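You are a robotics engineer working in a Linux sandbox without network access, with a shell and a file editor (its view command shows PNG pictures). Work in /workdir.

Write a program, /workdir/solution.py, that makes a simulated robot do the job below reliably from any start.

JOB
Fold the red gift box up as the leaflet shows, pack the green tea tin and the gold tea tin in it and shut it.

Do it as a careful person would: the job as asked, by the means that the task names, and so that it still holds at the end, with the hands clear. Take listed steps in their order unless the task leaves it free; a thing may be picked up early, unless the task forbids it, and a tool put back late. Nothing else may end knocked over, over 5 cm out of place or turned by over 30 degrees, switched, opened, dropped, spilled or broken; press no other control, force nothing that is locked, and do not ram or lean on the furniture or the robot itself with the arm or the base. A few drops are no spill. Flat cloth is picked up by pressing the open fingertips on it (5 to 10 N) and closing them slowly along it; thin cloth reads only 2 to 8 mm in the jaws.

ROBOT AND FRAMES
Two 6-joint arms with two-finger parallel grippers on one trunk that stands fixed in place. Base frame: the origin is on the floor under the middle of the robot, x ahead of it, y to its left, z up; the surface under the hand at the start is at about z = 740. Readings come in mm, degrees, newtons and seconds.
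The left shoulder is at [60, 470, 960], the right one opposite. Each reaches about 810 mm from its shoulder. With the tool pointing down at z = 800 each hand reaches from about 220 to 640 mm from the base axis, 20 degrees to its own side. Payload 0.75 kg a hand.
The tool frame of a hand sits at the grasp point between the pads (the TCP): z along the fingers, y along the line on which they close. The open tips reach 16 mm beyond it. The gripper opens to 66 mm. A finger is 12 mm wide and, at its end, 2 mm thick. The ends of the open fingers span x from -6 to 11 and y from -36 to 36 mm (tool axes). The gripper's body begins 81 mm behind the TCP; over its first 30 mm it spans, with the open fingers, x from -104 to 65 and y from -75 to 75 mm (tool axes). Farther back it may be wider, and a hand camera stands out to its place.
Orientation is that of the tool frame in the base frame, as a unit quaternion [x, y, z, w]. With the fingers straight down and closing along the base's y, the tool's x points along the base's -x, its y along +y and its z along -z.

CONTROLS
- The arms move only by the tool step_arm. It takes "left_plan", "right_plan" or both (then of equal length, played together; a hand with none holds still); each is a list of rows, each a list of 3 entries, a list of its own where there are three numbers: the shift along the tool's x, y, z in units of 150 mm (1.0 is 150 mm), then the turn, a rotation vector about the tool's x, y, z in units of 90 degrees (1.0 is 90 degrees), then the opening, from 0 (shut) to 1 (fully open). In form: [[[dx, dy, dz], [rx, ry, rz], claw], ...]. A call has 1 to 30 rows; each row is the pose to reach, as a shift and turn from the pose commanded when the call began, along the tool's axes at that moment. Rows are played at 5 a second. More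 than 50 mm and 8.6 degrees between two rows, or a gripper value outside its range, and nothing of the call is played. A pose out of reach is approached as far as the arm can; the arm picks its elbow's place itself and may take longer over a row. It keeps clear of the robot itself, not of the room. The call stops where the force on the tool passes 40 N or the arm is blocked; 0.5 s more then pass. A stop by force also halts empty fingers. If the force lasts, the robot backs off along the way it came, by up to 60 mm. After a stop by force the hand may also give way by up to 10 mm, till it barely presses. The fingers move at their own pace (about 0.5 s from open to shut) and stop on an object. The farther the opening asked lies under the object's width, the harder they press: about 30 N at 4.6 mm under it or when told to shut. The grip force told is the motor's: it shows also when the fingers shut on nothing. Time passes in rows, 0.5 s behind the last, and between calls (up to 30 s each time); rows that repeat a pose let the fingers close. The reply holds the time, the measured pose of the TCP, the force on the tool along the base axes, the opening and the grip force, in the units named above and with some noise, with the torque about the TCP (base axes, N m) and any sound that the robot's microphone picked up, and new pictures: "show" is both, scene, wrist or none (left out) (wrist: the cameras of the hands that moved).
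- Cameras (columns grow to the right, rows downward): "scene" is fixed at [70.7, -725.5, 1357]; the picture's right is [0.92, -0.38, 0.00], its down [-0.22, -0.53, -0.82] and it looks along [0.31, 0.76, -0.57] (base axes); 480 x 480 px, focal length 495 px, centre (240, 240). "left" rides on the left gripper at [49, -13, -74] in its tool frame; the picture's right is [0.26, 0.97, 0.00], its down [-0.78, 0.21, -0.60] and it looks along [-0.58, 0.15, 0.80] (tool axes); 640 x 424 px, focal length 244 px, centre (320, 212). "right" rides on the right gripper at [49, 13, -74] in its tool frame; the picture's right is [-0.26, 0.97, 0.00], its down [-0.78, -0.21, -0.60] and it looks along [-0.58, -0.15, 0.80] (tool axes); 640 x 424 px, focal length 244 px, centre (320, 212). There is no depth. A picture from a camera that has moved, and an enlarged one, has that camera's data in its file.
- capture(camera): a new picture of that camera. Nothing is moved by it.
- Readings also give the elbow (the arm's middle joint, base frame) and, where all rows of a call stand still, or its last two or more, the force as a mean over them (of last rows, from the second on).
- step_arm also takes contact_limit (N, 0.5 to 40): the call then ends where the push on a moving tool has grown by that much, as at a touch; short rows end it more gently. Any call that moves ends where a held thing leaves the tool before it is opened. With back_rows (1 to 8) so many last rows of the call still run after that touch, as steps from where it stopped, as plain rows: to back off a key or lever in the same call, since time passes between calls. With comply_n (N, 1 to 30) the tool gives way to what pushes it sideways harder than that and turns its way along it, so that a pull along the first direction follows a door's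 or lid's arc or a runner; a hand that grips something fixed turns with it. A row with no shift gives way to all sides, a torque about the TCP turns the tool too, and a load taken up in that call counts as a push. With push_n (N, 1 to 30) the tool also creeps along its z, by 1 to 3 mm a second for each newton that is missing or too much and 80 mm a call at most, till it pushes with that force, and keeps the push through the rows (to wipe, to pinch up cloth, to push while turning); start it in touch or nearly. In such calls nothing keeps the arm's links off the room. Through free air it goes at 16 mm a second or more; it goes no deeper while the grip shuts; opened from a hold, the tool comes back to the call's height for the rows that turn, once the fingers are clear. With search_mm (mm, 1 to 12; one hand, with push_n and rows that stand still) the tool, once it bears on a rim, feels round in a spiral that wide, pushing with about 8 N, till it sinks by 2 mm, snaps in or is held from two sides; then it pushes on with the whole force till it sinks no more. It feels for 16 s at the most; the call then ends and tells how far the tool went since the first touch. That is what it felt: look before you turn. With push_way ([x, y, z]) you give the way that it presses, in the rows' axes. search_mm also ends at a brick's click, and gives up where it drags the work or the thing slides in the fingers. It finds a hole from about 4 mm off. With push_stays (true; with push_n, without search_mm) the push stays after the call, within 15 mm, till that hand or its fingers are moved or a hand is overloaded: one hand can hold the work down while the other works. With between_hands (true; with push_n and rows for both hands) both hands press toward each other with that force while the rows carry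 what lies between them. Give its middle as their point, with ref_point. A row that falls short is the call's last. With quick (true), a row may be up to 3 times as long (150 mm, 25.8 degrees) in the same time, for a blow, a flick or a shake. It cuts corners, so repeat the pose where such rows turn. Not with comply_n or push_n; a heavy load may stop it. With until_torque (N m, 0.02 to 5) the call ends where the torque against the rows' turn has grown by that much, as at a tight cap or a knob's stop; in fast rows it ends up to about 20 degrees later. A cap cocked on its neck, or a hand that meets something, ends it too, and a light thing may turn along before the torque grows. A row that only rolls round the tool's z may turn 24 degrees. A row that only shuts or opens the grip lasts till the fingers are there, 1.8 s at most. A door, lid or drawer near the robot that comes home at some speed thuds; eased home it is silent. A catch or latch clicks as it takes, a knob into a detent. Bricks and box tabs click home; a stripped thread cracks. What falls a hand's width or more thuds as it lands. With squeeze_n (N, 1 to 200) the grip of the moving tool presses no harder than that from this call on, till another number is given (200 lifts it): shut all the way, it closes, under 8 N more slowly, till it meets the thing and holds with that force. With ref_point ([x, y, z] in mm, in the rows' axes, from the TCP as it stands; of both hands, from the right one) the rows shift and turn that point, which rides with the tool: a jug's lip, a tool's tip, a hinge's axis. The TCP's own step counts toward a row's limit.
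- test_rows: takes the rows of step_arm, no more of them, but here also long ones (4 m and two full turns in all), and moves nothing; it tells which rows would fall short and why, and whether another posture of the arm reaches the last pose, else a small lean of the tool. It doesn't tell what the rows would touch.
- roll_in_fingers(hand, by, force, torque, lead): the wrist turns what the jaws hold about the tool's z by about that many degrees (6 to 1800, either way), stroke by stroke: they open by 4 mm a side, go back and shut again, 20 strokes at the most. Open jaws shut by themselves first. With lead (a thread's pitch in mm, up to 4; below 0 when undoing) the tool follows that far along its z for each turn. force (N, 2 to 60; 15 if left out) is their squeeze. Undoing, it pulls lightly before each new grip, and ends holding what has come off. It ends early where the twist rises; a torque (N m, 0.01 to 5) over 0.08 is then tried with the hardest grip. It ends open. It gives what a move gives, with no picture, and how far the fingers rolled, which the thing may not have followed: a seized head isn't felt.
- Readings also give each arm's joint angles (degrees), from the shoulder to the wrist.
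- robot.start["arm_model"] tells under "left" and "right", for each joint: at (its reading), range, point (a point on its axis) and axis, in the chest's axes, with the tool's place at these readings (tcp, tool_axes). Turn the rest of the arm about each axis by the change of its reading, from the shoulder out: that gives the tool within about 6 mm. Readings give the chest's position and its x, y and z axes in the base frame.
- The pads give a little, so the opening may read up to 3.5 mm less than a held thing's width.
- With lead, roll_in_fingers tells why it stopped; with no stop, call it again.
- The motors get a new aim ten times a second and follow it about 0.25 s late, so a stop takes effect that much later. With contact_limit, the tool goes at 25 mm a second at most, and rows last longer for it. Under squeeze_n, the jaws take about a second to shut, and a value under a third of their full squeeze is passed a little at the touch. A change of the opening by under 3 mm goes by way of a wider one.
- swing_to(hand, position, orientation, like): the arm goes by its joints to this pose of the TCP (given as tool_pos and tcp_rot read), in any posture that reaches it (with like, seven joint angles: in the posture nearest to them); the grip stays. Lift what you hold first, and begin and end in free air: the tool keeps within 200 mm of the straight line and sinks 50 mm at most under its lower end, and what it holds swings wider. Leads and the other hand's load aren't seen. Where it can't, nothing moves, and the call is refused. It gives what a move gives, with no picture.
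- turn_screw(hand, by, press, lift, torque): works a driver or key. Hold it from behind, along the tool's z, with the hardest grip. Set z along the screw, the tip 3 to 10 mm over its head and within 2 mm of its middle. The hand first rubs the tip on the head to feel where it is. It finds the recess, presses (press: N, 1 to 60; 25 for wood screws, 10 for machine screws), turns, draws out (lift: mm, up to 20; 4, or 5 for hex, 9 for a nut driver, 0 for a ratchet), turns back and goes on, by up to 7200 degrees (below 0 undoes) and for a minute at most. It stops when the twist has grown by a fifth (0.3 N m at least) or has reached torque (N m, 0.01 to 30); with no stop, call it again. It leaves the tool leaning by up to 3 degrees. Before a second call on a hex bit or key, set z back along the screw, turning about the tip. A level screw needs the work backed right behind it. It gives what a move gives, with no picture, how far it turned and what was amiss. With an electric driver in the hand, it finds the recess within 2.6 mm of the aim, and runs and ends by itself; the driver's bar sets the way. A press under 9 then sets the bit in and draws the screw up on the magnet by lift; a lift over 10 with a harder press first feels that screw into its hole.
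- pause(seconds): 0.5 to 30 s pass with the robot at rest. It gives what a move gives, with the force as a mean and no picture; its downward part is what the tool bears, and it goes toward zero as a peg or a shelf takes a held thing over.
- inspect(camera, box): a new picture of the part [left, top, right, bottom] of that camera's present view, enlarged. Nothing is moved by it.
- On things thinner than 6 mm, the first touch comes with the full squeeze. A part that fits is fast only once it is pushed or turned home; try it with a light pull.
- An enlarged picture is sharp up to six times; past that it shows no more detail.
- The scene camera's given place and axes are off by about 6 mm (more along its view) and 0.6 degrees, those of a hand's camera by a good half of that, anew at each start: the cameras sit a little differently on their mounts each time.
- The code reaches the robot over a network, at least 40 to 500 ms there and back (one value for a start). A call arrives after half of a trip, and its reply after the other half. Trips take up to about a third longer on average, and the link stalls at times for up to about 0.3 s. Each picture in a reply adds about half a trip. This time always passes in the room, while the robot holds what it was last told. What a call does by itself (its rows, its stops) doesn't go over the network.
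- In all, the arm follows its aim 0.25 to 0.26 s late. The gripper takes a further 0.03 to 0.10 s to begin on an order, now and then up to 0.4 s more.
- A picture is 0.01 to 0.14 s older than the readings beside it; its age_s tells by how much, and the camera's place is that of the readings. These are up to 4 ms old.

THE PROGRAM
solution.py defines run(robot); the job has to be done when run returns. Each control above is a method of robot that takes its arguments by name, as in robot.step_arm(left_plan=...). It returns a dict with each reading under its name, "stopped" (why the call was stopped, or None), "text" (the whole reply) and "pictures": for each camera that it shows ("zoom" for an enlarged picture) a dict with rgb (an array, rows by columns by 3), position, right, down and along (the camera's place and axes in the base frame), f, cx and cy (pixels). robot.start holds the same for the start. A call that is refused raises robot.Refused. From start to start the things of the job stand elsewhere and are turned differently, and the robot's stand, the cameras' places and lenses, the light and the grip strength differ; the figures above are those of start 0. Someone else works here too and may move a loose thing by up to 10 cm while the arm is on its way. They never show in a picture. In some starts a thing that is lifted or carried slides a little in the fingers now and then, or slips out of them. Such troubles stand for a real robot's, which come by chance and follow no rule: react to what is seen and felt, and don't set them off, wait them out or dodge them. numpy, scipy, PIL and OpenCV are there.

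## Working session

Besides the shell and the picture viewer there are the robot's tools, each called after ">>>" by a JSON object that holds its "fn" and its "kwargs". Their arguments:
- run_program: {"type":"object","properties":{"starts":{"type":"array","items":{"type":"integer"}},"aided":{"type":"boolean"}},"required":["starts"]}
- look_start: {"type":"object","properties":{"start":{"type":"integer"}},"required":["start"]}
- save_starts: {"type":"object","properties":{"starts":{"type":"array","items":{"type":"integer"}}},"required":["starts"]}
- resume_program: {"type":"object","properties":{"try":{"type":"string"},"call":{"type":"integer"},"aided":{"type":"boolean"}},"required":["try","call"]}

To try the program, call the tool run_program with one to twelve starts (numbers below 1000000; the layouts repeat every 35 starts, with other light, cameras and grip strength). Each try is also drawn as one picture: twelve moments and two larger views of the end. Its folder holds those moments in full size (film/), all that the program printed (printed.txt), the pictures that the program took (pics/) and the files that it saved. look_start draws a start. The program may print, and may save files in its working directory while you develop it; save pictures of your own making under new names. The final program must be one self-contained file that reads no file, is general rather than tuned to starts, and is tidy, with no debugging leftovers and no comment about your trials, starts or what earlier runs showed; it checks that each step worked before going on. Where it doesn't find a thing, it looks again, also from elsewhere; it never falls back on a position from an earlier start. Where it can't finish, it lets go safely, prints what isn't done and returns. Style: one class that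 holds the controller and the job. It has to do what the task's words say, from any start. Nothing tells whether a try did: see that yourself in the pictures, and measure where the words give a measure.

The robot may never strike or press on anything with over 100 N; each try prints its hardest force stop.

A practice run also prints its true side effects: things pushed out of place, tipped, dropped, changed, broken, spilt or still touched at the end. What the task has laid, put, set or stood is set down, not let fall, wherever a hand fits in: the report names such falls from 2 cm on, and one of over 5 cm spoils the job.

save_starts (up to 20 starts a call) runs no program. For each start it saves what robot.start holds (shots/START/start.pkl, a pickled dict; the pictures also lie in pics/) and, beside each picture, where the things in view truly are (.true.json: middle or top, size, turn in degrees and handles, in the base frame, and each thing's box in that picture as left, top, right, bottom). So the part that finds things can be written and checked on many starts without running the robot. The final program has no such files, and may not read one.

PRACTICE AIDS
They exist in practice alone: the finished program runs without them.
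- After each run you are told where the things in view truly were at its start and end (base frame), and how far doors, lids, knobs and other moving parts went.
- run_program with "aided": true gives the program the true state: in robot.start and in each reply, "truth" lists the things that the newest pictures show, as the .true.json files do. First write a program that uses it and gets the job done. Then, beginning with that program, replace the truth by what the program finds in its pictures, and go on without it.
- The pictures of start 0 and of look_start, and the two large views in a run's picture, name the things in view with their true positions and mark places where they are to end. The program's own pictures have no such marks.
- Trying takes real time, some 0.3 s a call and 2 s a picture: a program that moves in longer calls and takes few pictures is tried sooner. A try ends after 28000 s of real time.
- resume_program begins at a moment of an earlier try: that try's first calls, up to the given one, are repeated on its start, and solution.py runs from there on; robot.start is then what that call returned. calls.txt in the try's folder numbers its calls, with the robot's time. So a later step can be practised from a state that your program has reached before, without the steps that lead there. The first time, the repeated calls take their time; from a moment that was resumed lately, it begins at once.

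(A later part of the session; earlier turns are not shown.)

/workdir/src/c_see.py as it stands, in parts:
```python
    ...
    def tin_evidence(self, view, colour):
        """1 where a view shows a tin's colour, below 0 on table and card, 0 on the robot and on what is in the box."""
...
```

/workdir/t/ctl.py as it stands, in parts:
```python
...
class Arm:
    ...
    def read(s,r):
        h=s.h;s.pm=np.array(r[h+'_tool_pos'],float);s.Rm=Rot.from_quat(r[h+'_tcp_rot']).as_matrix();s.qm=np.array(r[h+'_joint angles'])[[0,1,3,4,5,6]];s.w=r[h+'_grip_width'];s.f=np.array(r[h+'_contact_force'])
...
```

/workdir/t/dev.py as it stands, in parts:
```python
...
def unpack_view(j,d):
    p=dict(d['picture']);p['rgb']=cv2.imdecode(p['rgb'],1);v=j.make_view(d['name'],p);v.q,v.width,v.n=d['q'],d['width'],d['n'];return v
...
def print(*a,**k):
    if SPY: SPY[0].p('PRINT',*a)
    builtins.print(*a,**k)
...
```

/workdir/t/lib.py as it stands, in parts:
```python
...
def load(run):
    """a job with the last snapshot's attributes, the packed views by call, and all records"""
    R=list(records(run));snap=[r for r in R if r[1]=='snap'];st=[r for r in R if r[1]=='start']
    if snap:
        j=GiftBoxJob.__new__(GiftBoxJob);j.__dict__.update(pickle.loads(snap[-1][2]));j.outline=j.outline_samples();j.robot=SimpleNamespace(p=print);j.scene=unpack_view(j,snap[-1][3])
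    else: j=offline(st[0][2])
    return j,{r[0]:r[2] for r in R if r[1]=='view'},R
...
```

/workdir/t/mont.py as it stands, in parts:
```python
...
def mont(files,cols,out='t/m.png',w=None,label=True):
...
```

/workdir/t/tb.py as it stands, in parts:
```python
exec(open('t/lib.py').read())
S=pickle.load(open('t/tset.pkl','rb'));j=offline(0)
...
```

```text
truly, parts that move: red gift box inner wall turns from 90 (shut) to 0 (open) degrees: -0 at the start, -0 to 100.3 on the way, 98.4 at the end; red gift box wall top turns from 90 (shut) to 0 (open) degrees: -0 at the start, -0 to 97.7 on the way, 80.7 at the end; red gift box right lid wing turns from 90 (shut) to 0 (open) degrees: 0 at the start, 0 to 172 on the way, 98.7 at the end; red gift box front wall turns from 90 (shut) to 0 (open) degrees: -0 at the start, -0 to 90.5 on the way, 89.5 at the end; red gift box right back ear turns from 90 (shut) to 0 (open) degrees: 0 at the start, -60.3 to 161.6 on the way, 89.5 at the end; red gift box lid turns from 90 (shut) to 0 (open) degrees: 0 at the start, -0.2 to 94.7 on the way, 94.6 at the end; red gift box back wall turns from 90 (shut) to 0 (open) degrees: -0 at the start, -0.4 to 90.5 on the way, 87.8 at the end; red gift box right front ear turns from 90 (shut) to 0 (open) degrees: -0 at the start, -56.1 to 160 on the way, 89.6 at the end
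The box is folded, packed and shut.

start 3: the program ran to its end; ended at 909 s after 318 calls; force stops 0; side effects: none; picture: runs/063_start3/film.png
truly, at the start (base frame, mm): red gift box middle [358.0, 69.0, 741.0], turned 152.0 degrees; green tea tin middle [439.0, 320.0, 750.0], turned -32.0 degrees; red gift box inside top [357.0, 68.0, 743.0], turned 152.0 degrees; gold tea tin middle [420.0, -405.0, 750.0], turned -52.0 degrees; red gift box left lid wing middle [346.0, -168.0, 741.0], turned to 0.0 degrees (shut 90.0, open 0.0); red gift box lid middle [258.0, -116.0, 741.0], turned to -0.0 degrees (shut 90.0, open 0.0); red gift box left back ear middle [407.0, -79.0, 741.0], turned to 0.0 degrees (shut 90.0, open 0.0); red gift box back wall middle [307.0, -26.0, 741.0], turned to -0.0 degrees (shut 90.0, open 0.0); red gift box lid flap middle [211.0, -203.0, 741.0], turned to 0.0 degrees (shut 90.0, open 0.0); red gift box right front ear middle [310.0, 218.0, 741.0], turned to -0.0 degrees (shut 90.0, open 0.0); red gift box right side middle [259.0, 123.0, 741.0], turned to -0.0 degrees (shut 90.0, open 0.0); red gift box right lid wing middle [166.0, -71.0, 741.0], turned to 0.0 degrees (shut 90.0, open 0.0); red gift box front wall middle [410.0, 165.0, 741.0], turned to -0.0 degrees (shut 90.0, open 0.0); red gift box wall top middle [424.0, 191.0, 741.0], turned to -0.0 degrees (shut 90.0, open 0.0); red gift box left side middle [458.0, 16.0, 741.0], turned to -0.0 degrees (shut 90.0, open 0.0); red gift box right back ear middle [208.0, 28.0, 741.0], turned to 0.0 degrees (shut 90.0, open 0.0)
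truly, at the end (base frame, mm): red gift box middle [406.0, -4.0, 741.0], turned 179.0 degrees; red gift box wall top middle [407.0, 74.0, 795.0], turned to 81.3 degrees (shut 90.0, open 0.0); red gift box front wall middle [407.0, 77.0, 768.0], turned to 89.6 degrees (shut 90.0, open 0.0); red gift box inner wall middle [407.0, 71.0, 769.0], turned to 98.1 degrees (shut 90.0, open 0.0); red gift box lid flap middle [407.0, 66.0, 766.0], turned to 84.8 degrees (shut 90.0, open 0.0); red gift box lid middle [405.0, -11.0, 791.0], turned to 94.6 degrees (shut 90.0, open 0.0); red gift box right lid wing middle [327.0, -7.0, 771.0], turned to 98.5 degrees (shut 90.0, open 0.0); red gift box left lid wing middle [484.0, -11.0, 771.0], turned to 99.4 degrees (shut 90.0, open 0.0); red gift box right side middle [319.0, -2.0, 768.0], turned to 89.7 degrees (shut 90.0, open 0.0); red gift box left side middle [492.0, -6.0, 768.0], turned to 90.7 degrees (shut 90.0, open 0.0); red gift box back wall middle [404.0, -87.0, 768.0], turned to 87.8 degrees (shut 90.0, open 0.0); red gift box right back ear middle [347.0, -81.0, 768.0], turned to 89.8 degrees (shut 90.0, open 0.0); dotted back panel middle [420.0, -570.0, 812.0], turned 0.0 degrees; gift box leaflet middle [688.0, -147.0, 873.0], turned -91.0 degrees
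truly, parts that move: red gift box left lid wing turns from 90 (shut) to 0 (open) degrees: 0 at the start, 0 to 172 on the way, 99.4 at the end; red gift box lid turns from 90 (shut) to 0 (open) degrees: -0 at the start, -0.2 to 94.7 on the way, 94.6 at the end; red gift box left back ear turns from 90 (shut) to 0 (open) degrees: 0 at the start, -57.7 to 161.8 on the way, 89.5 at the end; red gift box back wall turns from 90 (shut) to 0 (open) degrees: -0 at the start, -0.1 to 90.5 on the way, 87.8 at the end; red gift box lid flap turns from 90 (shut) to 0 (open) degrees: 0 at the start, 0 to 119.5 on the way, 84.8 at the end; red gift box right front ear turns from 90 (shut) to 0 (open) degrees: -0 at the start, -53.6 to 160.3 on the way, 89.6 at the end; red gift box right side turns from 90 (shut) to 0 (open) degrees: -0 at the start, -0 to 154.3 on the way, 89.7 at the end; red gift box right lid wing turns from 90 (shut) to 0 (open) degrees: 0 at the start, 0 to 172 on the way, 98.5 at the end
The box is folded, packed and shut.

start 5: the program ran to its end; ended at 839 s after 295 calls; force stops 0; side effects: none; picture: runs/063_start5/film.png
truly, at the start (base frame, mm): red gift box middle [419.0, -14.0, 741.0], turned 171.0 degrees; green tea tin middle [416.0, 340.0, 750.0], turned -79.0 degrees; red gift box inside top [419.0, -16.0, 743.0], turned 171.0 degrees; gold tea tin middle [440.0, -398.0, 750.0], turned -87.0 degrees; red gift box right front ear middle [323.0, 109.0, 741.0], turned to -0.0 degrees (shut 90.0, open 0.0); red gift box front wall middle [435.0, 93.0, 741.0], turned to -0.0 degrees (shut 90.0, open 0.0); red gift box wall top middle [439.0, 123.0, 741.0], turned to -0.0 degrees (shut 90.0, open 0.0); red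 gift box right side middle [307.0, 3.0, 741.0], turned to -0.0 degrees (shut 90.0, open 0.0); red gift box inner wall middle [444.0, 152.0, 741.0], turned to -0.0 degrees (shut 90.0, open 0.0); red gift box lid middle [388.0, -223.0, 741.0], turned to 0.0 degrees (shut 90.0, open 0.0); red gift box right lid wing middle [286.0, -211.0, 741.0], turned to 0.0 degrees (shut 90.0, open 0.0); red gift box lid flap middle [373.0, -320.0, 741.0], turned to 0.0 degrees (shut 90.0, open 0.0); red gift box back wall middle [403.0, -121.0, 741.0], turned to -0.0 degrees (shut 90.0, open 0.0); red gift box left lid wing middle [488.0, -242.0, 741.0], turned to 0.0 degrees (shut 90.0, open 0.0); red gift box right back ear middle [291.0, -104.0, 741.0], turned to 0.0 degrees (shut 90.0, open 0.0); red gift box left front ear middle [546.0, 76.0, 741.0], turned to -0.0 degrees (shut 90.0, open 0.0)
truly, at the end (base frame, mm): red gift box middle [403.0, 7.0, 741.0], turned -180.0 degrees; red gift box wall top middle [403.0, 85.0, 795.0], turned to 80.9 degrees (shut 90.0, open 0.0); red gift box front wall middle [403.0, 89.0, 768.0], turned to 89.5 degrees (shut 90.0, open 0.0); red gift box inner wall middle [403.0, 81.0, 769.0], turned to 98.2 degrees (shut 90.0, open 0.0); red gift box lid flap middle [403.0, 77.0, 766.0], turned to 85.1 degrees (shut 90.0, open 0.0); red gift box lid middle [403.0, 0.0, 791.0], turned to 94.7 degrees (shut 90.0, open 0.0); red gift box right lid wing middle [324.0, 2.0, 771.0], turned to 97.9 degrees (shut 90.0, open 0.0); red gift box left lid wing middle [482.0, 2.0, 771.0], turned to 98.3 degrees (shut 90.0, open 0.0); red gift box right side middle [316.0, 7.0, 768.0], turned to 89.7 degrees (shut 90.0, open 0.0); red gift box left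 side middle [489.0, 7.0, 768.0], turned to 91.2 degrees (shut 90.0, open 0.0); red gift box back wall middle [403.0, -76.0, 768.0], turned to 87.8 degrees (shut 90.0, open 0.0); red gift box right back ear middle [346.0, -72.0, 768.0], turned to 89.5 degrees (shut 90.0, open 0.0); gift box leaflet middle [718.0, -127.0, 873.0], turned -93.0 degrees
truly, parts that move: red gift box right front ear turns from 90 (shut) to 0 (open) degrees: -0 at the start, -54.7 to 162 on the way, 89.6 at the end; red gift box front wall turns from 90 (shut) to 0 (open) degrees: -0 at the start, -0 to 90.5 on the way, 89.5 at the end; red gift box wall top turns from 90 (shut) to 0 (open) degrees: -0 at the start, -0 to 97.7 on the way, 80.9 at the end; red gift box right side turns from 90 (shut) to 0 (open) degrees: -0 at the start, -0 to 154.9 on the way, 89.7 at the end; red gift box inner wall turns from 90 (shut) to 0 (open) degrees: -0 at the start, -0 to 105.6 on the way, 98.2 at the end; red gift box lid turns from 90 (shut) to 0 (open) degrees: 0 at the start, -0.2 to 94.7 on the way, 94.7 at the end; red gift box right lid wing turns from 90 (shut) to 0 (open) degrees: 0 at the start, 0 to 172 on the way, 97.9 at the end; red gift box lid flap turns from 90 (shut) to 0 (open) degrees: 0 at the start, 0 to 120.4 on the way, 85.1 at the end
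The box is folded, packed and shut.

start 6: the program ran to its end; ended at 834 s after 302 calls; force stops 0; side effects: none; picture: runs/063_start6/film.png
truly, at the start (base frame, mm): red gift box middle [443.0, 105.0, 741.0], turned -168.0 degrees; green tea tin middle [554.0, 363.0, 750.0], turned -64.0 degrees; red gift box inside top [443.0, 104.0, 743.0], turned -168.0 degrees; gold tea tin middle [410.0, -311.0, 750.0], turned 96.0 degrees; red gift box inner wall middle [409.0, 270.0, 741.0], turned to -0.0 degrees (shut 90.0, open 0.0); red gift box wall top middle [415.0, 241.0, 741.0], turned to -0.0 degrees (shut 90.0, open 0.0); red gift box front wall middle [421.0, 211.0, 741.0], turned to -0.0 degrees (shut 90.0, open 0.0); red gift box left front ear middle [532.0, 233.0, 741.0], turned to -0.0 degrees (shut 90.0, open 0.0); red gift box right lid wing middle [385.0, -125.0, 741.0], turned to 0.0 degrees (shut 90.0, open 0.0); red gift box right back ear middle [353.0, -23.0, 741.0], turned to 0.0 degrees (shut 90.0, open 0.0); red gift box right front ear middle [310.0, 188.0, 741.0], turned to -0.0 degrees (shut 90.0, open 0.0); red gift box lid middle [485.0, -102.0, 741.0], turned to 0.0 degrees (shut 90.0, open 0.0); red gift box back wall middle [464.0, -1.0, 741.0], turned to -0.0 degrees (shut 90.0, open 0.0); red gift box left side middle [554.0, 128.0, 741.0], turned to -0.0 degrees (shut 90.0, open 0.0); red gift box right side middle [332.0, 83.0, 741.0], turned to -0.0 degrees (shut 90.0, open 0.0); red gift box lid flap middle [505.0, -198.0, 741.0], turned to 0.0 degrees (shut 90.0, open 0.0)
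truly, at the end (base frame, mm): red gift box middle [401.0, 4.0, 741.0], turned 180.0 degrees; red gift box wall top middle [401.0, 83.0, 795.0], turned to 81.5 degrees (shut 90.0, open 0.0); red gift box front wall middle [401.0, 86.0, 768.0], turned to 89.5 degrees (shut 90.0, open 0.0); red gift box inner wall middle [401.0, 79.0, 769.0], turned to 97.7 degrees (shut 90.0, open 0.0); red gift box lid flap middle [401.0, 74.0, 766.0], turned to 85.1 degrees (shut 90.0, open 0.0); red gift box lid middle [401.0, -3.0, 791.0], turned to 94.7 degrees (shut 90.0, open 0.0); red gift box right lid wing middle [322.0, 0.0, 771.0], turned to 97.4 degrees (shut 90.0, open 0.0); red gift box left lid wing middle [480.0, -1.0, 771.0], turned to 99.1 degrees (shut 90.0, open 0.0); red gift box right side middle [315.0, 4.0, 768.0], turned to 89.7 degrees (shut 90.0, open 0.0); red gift box left side middle [488.0, 4.0, 768.0], turned to 90.5 degrees (shut 90.0, open 0.0); red gift box back wall middle [401.0, -79.0, 768.0], turned to 87.8 degrees (shut 90.0, open 0.0); red gift box right back ear middle [344.0, -74.0, 768.0], turned to 89.5 degrees (shut 90.0, open 0.0); gift box leaflet middle [721.0, -105.0, 873.0], turned -94.0 degrees
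truly, parts that move: red gift box inner wall turns from 90 (shut) to 0 (open) degrees: -0 at the start, -0 to 99.8 on the way, 97.7 at the end; red gift box wall top turns from 90 (shut) to 0 (open) degrees: -0 at the start, -0 to 97.2 on the way, 81.5 at the end; red gift box front wall turns from 90 (shut) to 0 (open) degrees: -0 at the start, -0 to 90.5 on the way, 89.5 at the end; red gift box left front ear turns from 90 (shut) to 0 (open) degrees: -0 at the start, -53.2 to 160.8 on the way, 89.6 at the end; red gift box right lid wing turns from 90 (shut) to 0 (open) degrees: 0 at the start, 0 to 172 on the way, 97.4 at the end; red gift box right back ear turns from 90 (shut) to 0 (open) degrees: 0 at the start, -59.6 to 157.5 on the way, 89.5 at the end; red gift box right front ear turns from 90 (shut) to 0 (open) degrees: -0 at the start, -55.4 to 160.4 on the way, 89.6 at the end; red gift box lid turns from 90 (shut) to 0 (open) degrees: 0 at the start, -0.2 to 94.7 on the way, 94.7 at the end
The box is folded, packed and shut.

start 10: the program ran to its end; ended at 874 s after 296 calls; force stops 0; side effects: none; picture: runs/063_start10/film.png
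truly, at the start (base frame, mm): red gift box middle [387.0, -73.0, 741.0], turned 154.0 degrees; green tea tin middle [485.0, 331.0, 750.0], turned -26.0 degrees; red gift box inside top [386.0, -75.0, 743.0], turned 154.0 degrees; gold tea tin middle [523.0, -404.0, 750.0], turned 131.0 degrees; red gift box right front ear middle [332.0, 73.0, 741.0], turned to -0.0 degrees (shut 90.0, open 0.0); red gift box back wall middle [339.0, -171.0, 741.0], turned to -0.0 degrees (shut 90.0, open 0.0); red gift box left back ear middle [441.0, -219.0, 741.0], turned to 0.0 degrees (shut 90.0, open 0.0); red gift box lid middle [294.0, -263.0, 741.0], turned to 0.0 degrees (shut 90.0, open 0.0); red gift box left lid wing middle [385.0, -311.0, 741.0], turned to 0.0 degrees (shut 90.0, open 0.0); red gift box wall top middle [447.0, 51.0, 741.0], turned to -0.0 degrees (shut 90.0, open 0.0); red gift box front wall middle [434.0, 24.0, 741.0], turned to -0.0 degrees (shut 90.0, open 0.0); red gift box inner wall middle [460.0, 77.0, 741.0], turned to -0.0 degrees (shut 90.0, open 0.0); red gift box right side middle [285.0, -24.0, 741.0], turned to -0.0 degrees (shut 90.0, open 0.0); red gift box left side middle [488.0, -123.0, 741.0], turned to -0.0 degrees (shut 90.0, open 0.0); red gift box right back ear middle [238.0, -121.0, 741.0], turned to 0.0 degrees (shut 90.0, open 0.0); red gift box right lid wing middle [201.0, -221.0, 741.0], turned to 0.0 degrees (shut 90.0, open 0.0)
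truly, at the end (base frame, mm): red gift box middle [398.0, 2.0, 741.0], turned -180.0 degrees; red gift box wall top middle [398.0, 80.0, 795.0], turned to 81.0 degrees (shut 90.0, open 0.0); red gift box front wall middle [398.0, 84.0, 768.0], turned to 89.5 degrees (shut 90.0, open 0.0); red gift box inner wall middle [398.0, 77.0, 769.0], turned to 98.1 degrees (shut 90.0, open 0.0); red gift box lid flap middle [398.0, 72.0, 766.0], turned to 85.1 degrees (shut 90.0, open 0.0); red gift box lid middle [398.0, -5.0, 791.0], turned to 94.7 degrees (shut 90.0, open 0.0); red gift box left lid wing middle [477.0, -3.0, 771.0], turned to 98.4 degrees (shut 90.0, open 0.0); red gift box right lid wing middle [319.0, -3.0, 771.0], turned to 98.6 degrees (shut 90.0, open 0.0); red gift box left side middle [484.0, 2.0, 768.0], turned to 90.3 degrees (shut 90.0, open 0.0); red gift box right side middle [312.0, 2.0, 768.0], turned to 89.7 degrees (shut 90.0, open 0.0); red gift box back wall middle [398.0, -81.0, 768.0], turned to 87.8 degrees (shut 90.0, open 0.0); red gift box right back ear middle [341.0, -77.0, 768.0], turned to 89.5 degrees (shut 90.0, open 0.0); dotted back panel middle [420.0, -570.0, 812.0], turned 0.0 degrees; gift box leaflet middle [697.0, 72.0, 873.0], turned -98.0 degrees; front sign middle [285.0, -675.0, 764.0], turned -90.0 degrees
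truly, parts that move: red gift box right front ear turns from 90 (shut) to 0 (open) degrees: -0 at the start, -54.8 to 160.4 on the way, 89.6 at the end; red gift box back wall turns from 90 (shut) to 0 (open) degrees: -0 at the start, -0.4 to 90.5 on the way, 87.8 at the end; red gift box left back ear turns from 90 (shut) to 0 (open) degrees: 0 at the start, -57.1 to 163.2 on the way, 89.5 at the end; red gift box lid turns from 90 (shut) to 0 (open) degrees: 0 at the start, -0.2 to 94.7 on the way, 94.7 at the end; red gift box left lid wing turns from 90 (shut) to 0 (open) degrees: 0 at the start, 0 to 172 on the way, 98.4 at the end; red gift box wall top turns from 90 (shut) to 0 (open) degrees: -0 at the start, -0 to 97.3 on the way, 81 at the end; red gift box front wall turns from 90 (shut) to 0 (open) degrees: -0 at the start, -0.1 to 90.5 on the way, 89.5 at the end; red gift box inner wall turns from 90 (shut) to 0 (open) degrees: -0 at the start, -0 to 108.3 on the way, 98.1 at the end
The box is folded, packed and shut.

start 11: the program ran to its end; ended at 927 s after 323 calls; force stops 0; side effects: none; picture: runs/063_start11/film.png
truly, at the start (base frame, mm): red gift box middle [375.0, 49.0, 741.0], turned -149.0 degrees; green tea tin middle [372.0, 327.0, 750.0], turned 148.0 degrees; red gift box inside top [375.0, 47.0, 743.0], turned -149.0 degrees; gold tea tin middle [425.0, -402.0, 750.0], turned 140.0 degrees; red gift box right lid wing middle [397.0, -188.0, 741.0], turned to 0.0 degrees (shut 90.0, open 0.0); red gift box left front ear middle [416.0, 199.0, 741.0], turned to -0.0 degrees (shut 90.0, open 0.0); red gift box right back ear middle [333.0, -102.0, 741.0], turned to 0.0 degrees (shut 90.0, open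 0.0); red gift box lid middle [483.0, -132.0, 741.0], turned to 0.0 degrees (shut 90.0, open 0.0); red gift box wall top middle [304.0, 167.0, 741.0], turned to -0.0 degrees (shut 90.0, open 0.0); red gift box inner wall middle [288.0, 193.0, 741.0], turned to -0.0 degrees (shut 90.0, open 0.0); red gift box front wall middle [319.0, 142.0, 741.0], turned to -0.0 degrees (shut 90.0, open 0.0); red gift box back wall middle [430.0, -44.0, 741.0], turned to -0.0 degrees (shut 90.0, open 0.0); red gift box left side middle [472.0, 107.0, 741.0], turned to -0.0 degrees (shut 90.0, open 0.0); red gift box lid flap middle [534.0, -217.0, 741.0], turned to 0.0 degrees (shut 90.0, open 0.0); red gift box right side middle [278.0, -9.0, 741.0], turned to -0.0 degrees (shut 90.0, open 0.0); red gift box left lid wing middle [573.0, -83.0, 741.0], turned to 0.0 degrees (shut 90.0, open 0.0)
truly, at the end (base frame, mm): red gift box middle [401.0, -2.0, 741.0], turned 179.0 degrees; red gift box wall top middle [402.0, 77.0, 795.0], turned to 82.0 degrees (shut 90.0, open 0.0); red gift box front wall middle [403.0, 80.0, 768.0], turned to 89.5 degrees (shut 90.0, open 0.0); red gift box inner wall middle [402.0, 73.0, 769.0], turned to 97.1 degrees (shut 90.0, open 0.0); red gift box lid flap middle [402.0, 69.0, 766.0], turned to 85.1 degrees (shut 90.0, open 0.0); red gift box lid middle [400.0, -9.0, 791.0], turned to 94.7 degrees (shut 90.0, open 0.0); red gift box right lid wing middle [322.0, -4.0, 771.0], turned to 98.7 degrees (shut 90.0, open 0.0); red gift box right side middle [314.0, 0.0, 768.0], turned to 89.7 degrees (shut 90.0, open 0.0); red gift box left lid wing middle [479.0, -8.0, 771.0], turned to 99.8 degrees (shut 90.0, open 0.0); red gift box left side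 middle [487.0, -4.0, 768.0], turned to 91.0 degrees (shut 90.0, open 0.0); red gift box back wall middle [399.0, -84.0, 768.0], turned to 87.8 degrees (shut 90.0, open 0.0); red gift box right back ear middle [342.0, -79.0, 768.0], turned to 89.5 degrees (shut 90.0, open 0.0); dotted back panel middle [420.0, -570.0, 812.0], turned 0.0 degrees; gift box leaflet middle [727.0, -102.0, 873.0], turned -88.0 degrees
truly, parts that move: red gift box right lid wing turns from 90 (shut) to 0 (open) degrees: 0 at the start, 0 to 172 on the way, 98.7 at the end; red gift box left front ear turns from 90 (shut) to 0 (open) degrees: -0 at the start, -53.3 to 158.3 on the way, 89.6 at the end; red gift box right back ear turns from 90 (shut) to 0 (open) degrees: 0 at the start, -55 to 159.6 on the way, 89.5 at the end; red gift box lid turns from 90 (shut) to 0 (open) degrees: 0 at the start, -0.2 to 94.7 on the way, 94.7 at the end; red gift box wall top turns from 90 (shut) to 0 (open) degrees: -0 at the start, -0 to 97.7 on the way, 82 at the end; red gift box inner wall turns from 90 (shut) to 0 (open) degrees: -0 at the start, -0 to 99.8 on the way, 97.1 at the end; red gift box front wall turns from 90 (shut) to 0 (open) degrees: -0 at the start, -0 to 90.5 on the way, 89.5 at the end; red gift box back wall turns from 90 (shut) to 0 (open) degrees: -0 at the start, -0.6 to 90.5 on the way, 87.8 at the end
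Could not pack the gold tin at this try: a move was stopped.
The box is folded, packed and shut.

start 12: the program ran to its end; ended at 1122 s after 414 calls; force stops 0; side effects: none; picture: runs/063_start12/film.png
truly, at the start (base frame, mm): red gift box middle [450.0, 48.0, 741.0], turned -175.0 degrees; green tea tin middle [485.0, 372.0, 750.0], turned -142.0 degrees; red gift box inside top [450.0, 46.0, 743.0], turned -175.0 degrees; gold tea tin middle [613.0, -256.0, 750.0], turned -20.0 degrees; red gift box right front ear middle [329.0, 146.0, 741.0], turned to -0.0 degrees (shut 90.0, open 0.0); red gift box wall top middle [439.0, 186.0, 741.0], turned to -0.0 degrees (shut 90.0, open 0.0); red gift box inner wall middle [437.0, 215.0, 741.0], turned to -0.0 degrees (shut 90.0, open 0.0); red gift box front wall middle [442.0, 156.0, 741.0], turned to -0.0 degrees (shut 90.0, open 0.0); green ticket middle [415.0, -660.0, 766.0], turned -90.0 degrees; front sign middle [335.0, -625.0, 764.0], turned -90.0 degrees; orange ticket middle [415.0, -590.0, 766.0], turned -90.0 degrees; red gift box right side middle [337.0, 39.0, 741.0], turned to -0.0 degrees (shut 90.0, open 0.0); pink ticket middle [495.0, -660.0, 766.0], turned -90.0 degrees; dotted back panel middle [470.0, -520.0, 812.0], turned 0.0 degrees; purple ticket middle [495.0, -590.0, 766.0], turned -90.0 degrees; red gift box left front ear middle [554.0, 164.0, 741.0], turned to -0.0 degrees (shut 90.0, open 0.0)
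truly, at the end (base frame, mm): red gift box middle [405.0, 1.0, 741.0], turned -180.0 degrees; green tea tin middle [433.0, 5.0, 753.0], turned -179.0 degrees; red gift box inside top [405.0, -1.0, 743.0], turned -180.0 degrees; gold tea tin middle [520.0, -253.0, 750.0], turned -20.0 degrees; red gift box lid flap middle [405.0, -186.0, 926.0], turned to 58.7 degrees (shut 90.0, open 0.0); red gift box wall top middle [404.0, 79.0, 795.0], turned to 81.9 degrees (shut 90.0, open 0.0); red gift box lid middle [405.0, -160.0, 840.0], turned to 24.4 degrees (shut 90.0, open 0.0); red gift box front wall middle [404.0, 83.0, 768.0], turned to 89.5 degrees (shut 90.0, open 0.0); red gift box inner wall middle [404.0, 76.0, 769.0], turned to 97.2 degrees (shut 90.0, open 0.0); red gift box right lid wing middle [326.0, -144.0, 853.0], turned to 98.4 degrees (shut 90.0, open 0.0); red gift box left side middle [491.0, 1.0, 768.0], turned to 91.0 degrees (shut 90.0, open 0.0); red gift box right side middle [319.0, 1.0, 768.0], turned to 91.2 degrees (shut 90.0, open 0.0); dotted back panel middle [470.0, -520.0, 812.0], turned 0.0 degrees; red gift box back wall middle [405.0, -102.0, 757.0], turned to 36.7 degrees (shut 90.0, open 0.0); red gift box right back ear middle [348.0, -76.0, 767.0], turned to 92.6 degrees (shut 90.0, open 0.0); orange ticket middle [415.0, -590.0, 766.0], turned -90.0 degrees
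truly, parts that move: red gift box right front ear turns from 90 (shut) to 0 (open) degrees: -0 at the start, -53.4 to 159 on the way, 89.6 at the end; red gift box wall top turns from 90 (shut) to 0 (open) degrees: -0 at the start, -0 to 97.6 on the way, 81.9 at the end; red gift box inner wall turns from 90 (shut) to 0 (open) degrees: -0 at the start, -0 to 100 on the way, 97.2 at the end; red gift box front wall turns from 90 (shut) to 0 (open) degrees: -0 at the start, -0 to 90.5 on the way, 89.5 at the end; red gift box right side turns from 90 (shut) to 0 (open) degrees: -0 at the start, -0 to 154.1 on the way, 91.2 at the end; red gift box left front ear turns from 90 (shut) to 0 (open) degrees: -0 at the start, -51.6 to 168.8 on the way, 89.6 at the end; red gift box right lid wing turns from 90 (shut) to 0 (open) degrees: 0 at the start, 0 to 172 on the way, 98.4 at the end; red gift box right back ear turns from 90 (shut) to 0 (open) degrees: 0 at the start, -56.2 to 162.7 on the way, 92.6 at the end
Could not pack the gold tin at this try: the gold tin does not keep its place.
Could not pack the gold tin at this try: the gold tin does not keep its place.
Could not pack the gold tin at this try: the gold tin does not keep its place.
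Could not pack the gold tin at this try: the gold tin does not keep its place.
Giving up: could not pack the gold tin. Not done: pack the tins, shut the box.

start 27: the program ran to its end; ended at 777 s after 285 calls; force stops 0; side effects: none; picture: runs/063_start27/film.png
truly, at the start (base frame, mm): red gift box middle [472.0, -23.0, 741.0], turned 14.0 degrees; green tea tin middle [356.0, 381.0, 750.0], turned 62.0 degrees; red gift box inside top [471.0, -21.0, 743.0], turned 14.0 degrees; gold tea tin middle [441.0, -339.0, 750.0], turned 176.0 degrees; red gift box lid middle [421.0, 182.0, 741.0], turned to 0.0 degrees (shut 90.0, open 0.0); red gift box left lid wing middle [321.0, 161.0, 741.0], turned to 0.0 degrees (shut 90.0, open 0.0); red gift box left front ear middle [388.0, -154.0, 741.0], turned to -0.0 degrees (shut 90.0, open 0.0); red gift box lid flap middle [398.0, 278.0, 741.0], turned to 0.0 degrees (shut 90.0, open 0.0); red gift box back wall middle [446.0, 82.0, 741.0], turned to -0.0 degrees (shut 90.0, open 0.0); red gift box left back ear middle [336.0, 54.0, 741.0], turned to 0.0 degrees (shut 90.0, open 0.0); red gift box right lid wing middle [520.0, 210.0, 741.0], turned to 0.0 degrees (shut 90.0, open 0.0); red gift box wall top middle [505.0, -157.0, 741.0], turned to -0.0 degrees (shut 90.0, open 0.0); red gift box inner wall middle [512.0, -186.0, 741.0], turned to -0.0 degrees (shut 90.0, open 0.0); red gift box front wall middle [498.0, -128.0, 741.0], turned to -0.0 degrees (shut 90.0, open 0.0); red gift box left side middle [362.0, -50.0, 741.0], turned to -0.0 degrees (shut 90.0, open 0.0); red gift box right back ear middle [556.0, 109.0, 741.0], turned to 0.0 degrees (shut 90.0, open 0.0)
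truly, at the end (base frame, mm): red gift box middle [404.0, 9.0, 741.0], turned 2.0 degrees; red gift box wall top middle [407.0, -69.0, 795.0], turned to 82.0 degrees (shut 90.0, open 0.0); red gift box front wall middle [407.0, -72.0, 768.0], turned to 89.6 degrees (shut 90.0, open 0.0); red gift box inner wall middle [407.0, -66.0, 769.0], turned to 97.9 degrees (shut 90.0, open 0.0); red gift box lid flap middle [407.0, -61.0, 767.0], turned to 84.7 degrees (shut 90.0, open 0.0); red gift box lid middle [403.0, 16.0, 792.0], turned to 94.2 degrees (shut 90.0, open 0.0); red gift box left lid wing middle [325.0, 11.0, 772.0], turned to 98.6 degrees (shut 90.0, open 0.0); red gift box left side middle [317.0, 6.0, 768.0], turned to 90.4 degrees (shut 90.0, open 0.0); red gift box right side middle [490.0, 13.0, 768.0], turned to 89.6 degrees (shut 90.0, open 0.0); red gift box back wall middle [400.0, 92.0, 768.0], turned to 87.8 degrees (shut 90.0, open 0.0); gift box leaflet middle [740.0, 81.0, 873.0], turned -80.0 degrees
truly, parts that move: red gift box lid turns from 90 (shut) to 0 (open) degrees: 0 at the start, -0.2 to 94.2 on the way, 94.2 at the end; red gift box left lid wing turns from 90 (shut) to 0 (open) degrees: 0 at the start, 0 to 172 on the way, 98.6 at the end; red gift box left front ear turns from 90 (shut) to 0 (open) degrees: -0 at the start, -54 to 161.4 on the way, 89.6 at the end; red gift box lid flap turns from 90 (shut) to 0 (open) degrees: 0 at the start, 0 to 119 on the way, 84.7 at the end; red gift box back wall turns from 90 (shut) to 0 (open) degrees: -0 at the start, -0.1 to 90.5 on the way, 87.8 at the end; red gift box left back ear turns from 90 (shut) to 0 (open) degrees: 0 at the start, -58.7 to 158.7 on the way, 89.5 at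 the end; red gift box right lid wing turns from 90 (shut) to 0 (open) degrees: 0 at the start, 0 to 172 on the way, 97.6 at the end; red gift box wall top turns from 90 (shut) to 0 (open) degrees: -0 at the start, -0 to 91.9 on the way, 82 at the end
The box is folded, packed and shut.
```

```bash
cd /workdir; cp -r src old/src_063; sed -n '/SNAP pack the gold tin #0/,/#1/p' runs/063_start12/out.txt | cut -c1-120 | head -22; sed -n '/SNAP pack the gold tin #0/,/#1/p' runs/063_start11/out.txt | cut -c1-220 | head; grep -h FORCE runs/063*/out.txt | awk '{print $3,$5,$6}' | sort | uniq -c; grep -E "#[1-3]|PRY|VISION" runs/063*/out.txt | grep -v pack | cut -c1-120
```

```text
[243] SNAP pack the gold tin #0 t=682
[245]    TIN gold [613.0, -256.0, 750.0] -20.0 0 err [-0.8 -1.2 -0.5] 
[250]    TIN gold [520.0, -253.0, 750.0] -20.0 0 err [-0.2 -1.2 -0.2] 
[252]    TIN gold [520.0, -253.0, 750.0] -20.0 0 err [-266.2  668.    37.5] TIN MISS
[255]    TIN gold [520.0, -253.0, 750.0] -20.0 0 err None TIN MISS
[257]    TIN gold [520.0, -253.0, 750.0] -20.0 0 err None TIN MISS
[260]    TIN gold [520.0, -253.0, 750.0] -20.0 0 err [ 0.5 -0.2  0. ] 
[264]    TIN gold [520.0, -253.0, 750.0] -20.0 0 err [-265.   641.2   36.5] TIN MISS
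[267]    TIN gold [520.0, -253.0, 750.0] -20.0 0 err None TIN MISS
[269]    TIN gold [520.0, -253.0, 750.0] -20.0 0 err None TIN MISS
[272]    TIN gold [520.0, -253.0, 750.0] -20.0 0 err [ 0.8 -0.2  0. ] 
[276]    TIN gold [520.0, -253.0, 750.0] -20.0 0 err [-271.8  635.5   39. ] TIN MISS
[279]    TIN gold [520.0, -253.0, 750.0] -20.0 0 err None TIN MISS
[281]    TIN gold [520.0, -253.0, 750.0] -20.0 0 err None TIN MISS
[284]    TIN gold [520.0, -253.0, 750.0] -20.0 0 err [0.2 0.  0.2] 
[285] PRINT Could not pack the gold tin at this try: the gold tin does not keep its place.
[290]    T [405.0, 1.0, -180.0, 0] s+=91 s-=91 fe+=90 fe-=90 front=90 top=82 inner=97 lid=24 w+=98 w-=99 flap=59 | err [
[290] SNAP pack the gold tin #1 t=804
[267] SNAP pack the gold tin #0 t=771
[269]    TIN gold [425.0, -402.0, 750.0] 140.0 0 err [5.2 2.5 1.2] 
[271]    TIN gold [425.0, -402.0, 750.0] 140.0 0 err [4.  1.5 0.8] 
[275]   > stopped in row 16 (right hand): the held thing left the tool; the commanded pose is now the measured one
[275] PRINT Could not pack the gold tin at this try: a move was stopped.
[281]    T [402.0, 0.0, 179.0, 0] s+=91 s-=91 fe+=90 fe-=90 front=90 top=82 inner=97 back=39 lid=24 w+=99 w-=100 flap=59 | err [1.4 0.6 0.8] 
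[281] SNAP pack the gold tin #1 t=802
runs/063_start15/out.txt:[314]    VISION MISS ['lid', 'flap']
runs/063_start15/out.txt:[314] SNAP shut the lid #1 t=892
runs/063_start15/out.txt:[322]    VISION MISS ['flap']
runs/063_start24/out.txt:[135]    VISION MISS ['inner', 'top']
runs/063_start24/out.txt:[310]    VISION MISS ['flap']
runs/063_start24/out.txt:[310] SNAP shut the lid #1 t=850
runs/063_start24/out.txt:[318]    VISION MISS ['flap']
runs/063_start27/out.txt:[43]    VISION MISS ['box']
runs/063_start27/out.txt:[52]    VISION MISS ['box']
runs/063_start27/out.txt:[62]    VISION MISS ['box']
runs/063_start27/out.txt:[139]    VISION MISS ['box']
runs/063_start5/out.txt:[223]    VISION MISS ['box']
```

```bash
cd /workdir; sed -n '/SNAP pack the gold tin #1/,/SNAP shut/p' runs/063_start11/out.txt | grep -v " T " | cut -c1-120; for s in 15 24; do sed -n '/SNAP shut the lid #0/,$p' runs/063_start$s/out.txt | sed 's/s+=.*inner=[0-9]*//' | cut -c1-170; done; grep -B1 "VISION" runs/063_start{27,5}/out.txt | grep -o "\[[0-9]*\]    T\|err \[[^]]*\]" | xargs;  python3 - <<'EOF'
exec(open('t/lib.py').read())
j,V,R=load('063_start12');r=[r for r in R if r[1]=='tin' and r[3]==[252]][0];j.state=r[4].copy();v=unpack_view(j,V[252]);e=j.tin_evidence(v,'gold')
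print(v.name,r[6]);j2,V2,_=load('063_start15');j3,V3,_=load('063_start24');n2=max(n for n in V2 if n<=314);n3=max(n for n in V3 if n<=310)
mont([v.picture['rgb'],np.repeat(((e+1)*127).astype('u1')[...,None],3,2),unpack_view(j2,V2[n2-1]).picture['rgb'],unpack_view(j2,V2[n2-2]).picture['rgb']],2,w=480)
EOF
```

```text
[281] SNAP pack the gold tin #1 t=802
[283]    TIN gold [432.0, -402.0, 750.0] 145.0 0 err [5.2 2.5 0.5] 
[285]    TIN gold [432.0, -402.0, 750.0] 145.0 0 err [3.  0.  0.2] 
[299]    TIN gold [366.0, -1.0, 753.0] 179.0 0 err [ 2.5 -3.5  0.8] 
[299]    TIN green [437.0, -2.0, 753.0] 4.0 0 err [ 2.2 -2.8  0.5] 
[304] SNAP shut the lid #0 t=866
[295] SNAP shut the lid #0 t=834
[303]    T [401.0, 2.0, -180.0, 0]  back=90 lid=54 w+=99 w-=100 flap=60 | err [ 2.8 -1.4  0.2] be-=3
[314]    T [403.0, 4.0, -179.0, 0]  lid=39 w+=99 w-=100 flap=66 | err [ 2.6 -1.6 -0.9] lid=-52 flap=26
[314]    VISION MISS ['lid', 'flap']
[314] SNAP shut the lid #1 t=892
[322]    T [403.0, 2.0, -180.0, 0]  back=88 lid=60 w+=99 w-=100 flap=65 | err [ 3.2 -0.9  0. ] be-=5 flap=26
[322]    VISION MISS ['flap']
[332]    T [403.0, 3.0, -180.0, 0]  lid=95 w+=99 w-=99 flap=85 | err [ 3.4 -0.9  0. ] lid=-3
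[332] PRINT The box is folded, packed and shut.
[332] SNAP end t=950
[332] cpu 78.809343469
[291] SNAP shut the lid #0 t=794
[299]    T [407.0, 1.0, 180.0, 0]  back=90 lid=55 w+=99 w-=99 flap=60 | err [-3.6 -2.2 -0.2] be+=6
[310]    T [409.0, 3.0, -179.0, 0]  lid=41 w+=98 w-=99 flap=65 | err [-3.2 -2.6 -0.3] top=-3 flap=24
[310]    VISION MISS ['flap']
[310] SNAP shut the lid #1 t=850
[318]    T [409.0, 1.0, -179.0, 0]  back=90 lid=58 w+=98 w-=99 flap=64 | err [-3.2 -1.3 -0.4] be+=8 be-=4 top=-3 flap=23
[318]    VISION MISS ['flap']
[328]    T [409.0, 2.0, -179.0, 0]  lid=95 w+=98 w-=99 flap=85 | err [-2.9 -2.6 -0.3] top=-3 lid=-4
[328] PRINT The box is folded, packed and shut.
[328] SNAP end t=906
[328] cpu 86.468039705
[43] T err [ 0.4 -10.1 -0.2] [52] T err [ 1.5 -10. -0.4] [62] T err [ 0.4 -10.4 -1. ] [139] T err [ -0.6 -10.3 -1. ] [223] T err [ -2. -10. -0.5]
right [253.8 415.   17.5]
```

View /workdir/t/m.png

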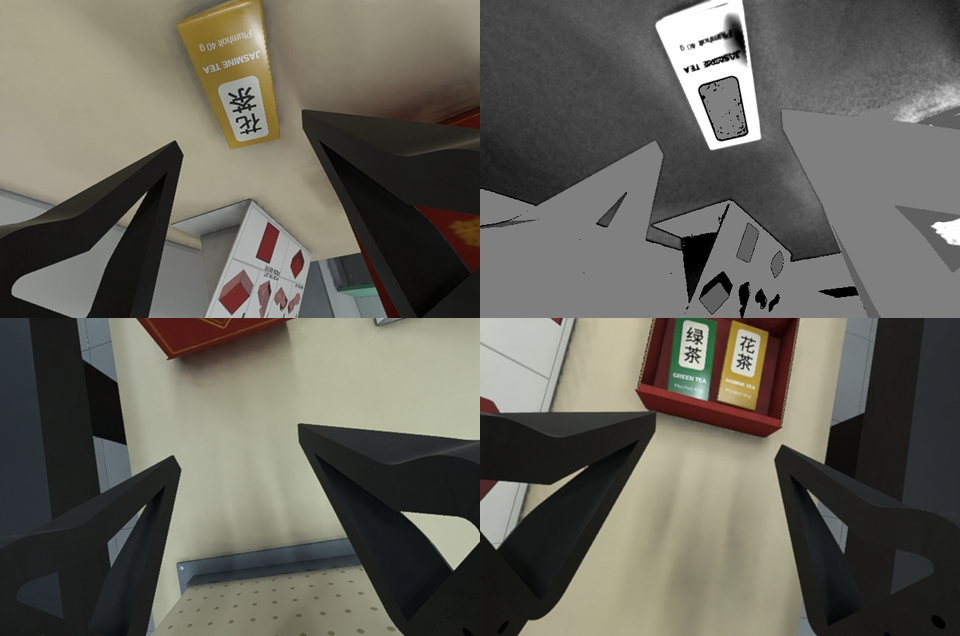

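```bash
cd /workdir; for d in runs/06[23]*; do grep -q "shut the lid #0" $d/out.txt && echo "$d $(sed -n '/SNAP shut the lid #0/,$p' $d/out.txt | grep ' T ' | head -1 | sed 's/s+=.*inner=[0-9]*//; s/w+=.*w-=[0-9]*//; s/be[+-]=[-0-9]*//g' | cut -c1-130)"; done; sed -n '296,312p' runs/063_start15/calls.txt | cut -c1-150; ls runs/063_start15/film
```

```text
runs/062_start0 [504]    T [399.0, 1.0, 180.0, 0] 
runs/062_start1 [306]    T [395.0, 0.0, 179.0, 0]  back=90 lid=53  flap=58 | err [ 6.4 -0.1  0.4] 
runs/062_start2 [299]    T [398.0, 7.0, 179.0, 0]  back=90 lid=58  flap=60 | err [ 3.6 -6.6 -0.3] 
runs/062_start32 [337]    T [393.0, 2.0, -180.0, 0]  back=90 lid=57  flap=59 | err [ 6.3 -3.9  0.2] 
runs/062_start34 [301]    T [397.0, 1.0, -180.0, 0]  back=90 lid=55  flap=58 | err [ 5.2 -3.8 -0.3] 
runs/062_start7 [303]    T [399.0, -2.0, 1.0, 0]  back=90 lid=55  flap=62 | err [ 7.  -0.3 -0.2] s+=4
runs/063_start10 [285]    T [398.0, 3.0, -180.0, 0]  back=90 lid=58  flap=60 | err [ 4.1 -3.6  0.2]  
runs/063_start11 [312]    T [400.0, -1.0, 179.0, 0]  back=90 lid=55  flap=59 | err [1.3 2.2 0.6] 
runs/063_start15 [303]    T [401.0, 2.0, -180.0, 0]  back=90 lid=54  flap=60 | err [ 2.8 -1.4  0.2] 
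runs/063_start24 [299]    T [407.0, 1.0, 180.0, 0]  back=90 lid=55  flap=60 | err [-3.6 -2.2 -0.2] 
runs/063_start27 [274]    T [403.0, 9.0, 2.0, 0]  back=90 lid=55  flap=60 | err [ 3.  -9.  -0.9] 
runs/063_start3 [307]    T [405.0, -2.0, 179.0, 0]  back=90 lid=55  flap=59 | err [-0.5  1.   0.4] 
runs/063_start5 [284]    T [403.0, 7.0, 180.0, 0]  back=90 lid=57  flap=60 | err [-0.8 -7.8 -0.9] 
runs/063_start6 [291]    T [401.0, 5.0, 180.0, 0]  back=90 lid=56  flap=57 | err [ 1.8 -5.3 -0.4] 
runs/063_start8 [319]    T [393.0, -6.0, 179.0, 0]  back=90 lid=54  flap=60 | err [7.6 2.  0.8] s+=3 
296 838.5 s step_arm
297 840.2 s step_arm
298 844.7 s step_arm
299 846.5 s step_arm
300 852.6 s step_arm
301 856.7 s step_arm
302 857.0 s capture
303 857.5 s inspect
304 865.0 s step_arm
305 866.5 s step_arm
306 869.1 s step_arm
307 873.0 s step_arm
308 883.8 s pause
309 885.6 s step_arm
310 887.9 s step_arm
311 892.2 s step_arm
312 892.5 s capture
00_0s.png
01_24s.png
02_73s.png
03_115s.png
04_158s.png
05_200s.png
06_295s.png
07_386s.png
08_486s.png
09_607s.png
10_839s.png
11_951s.png
```

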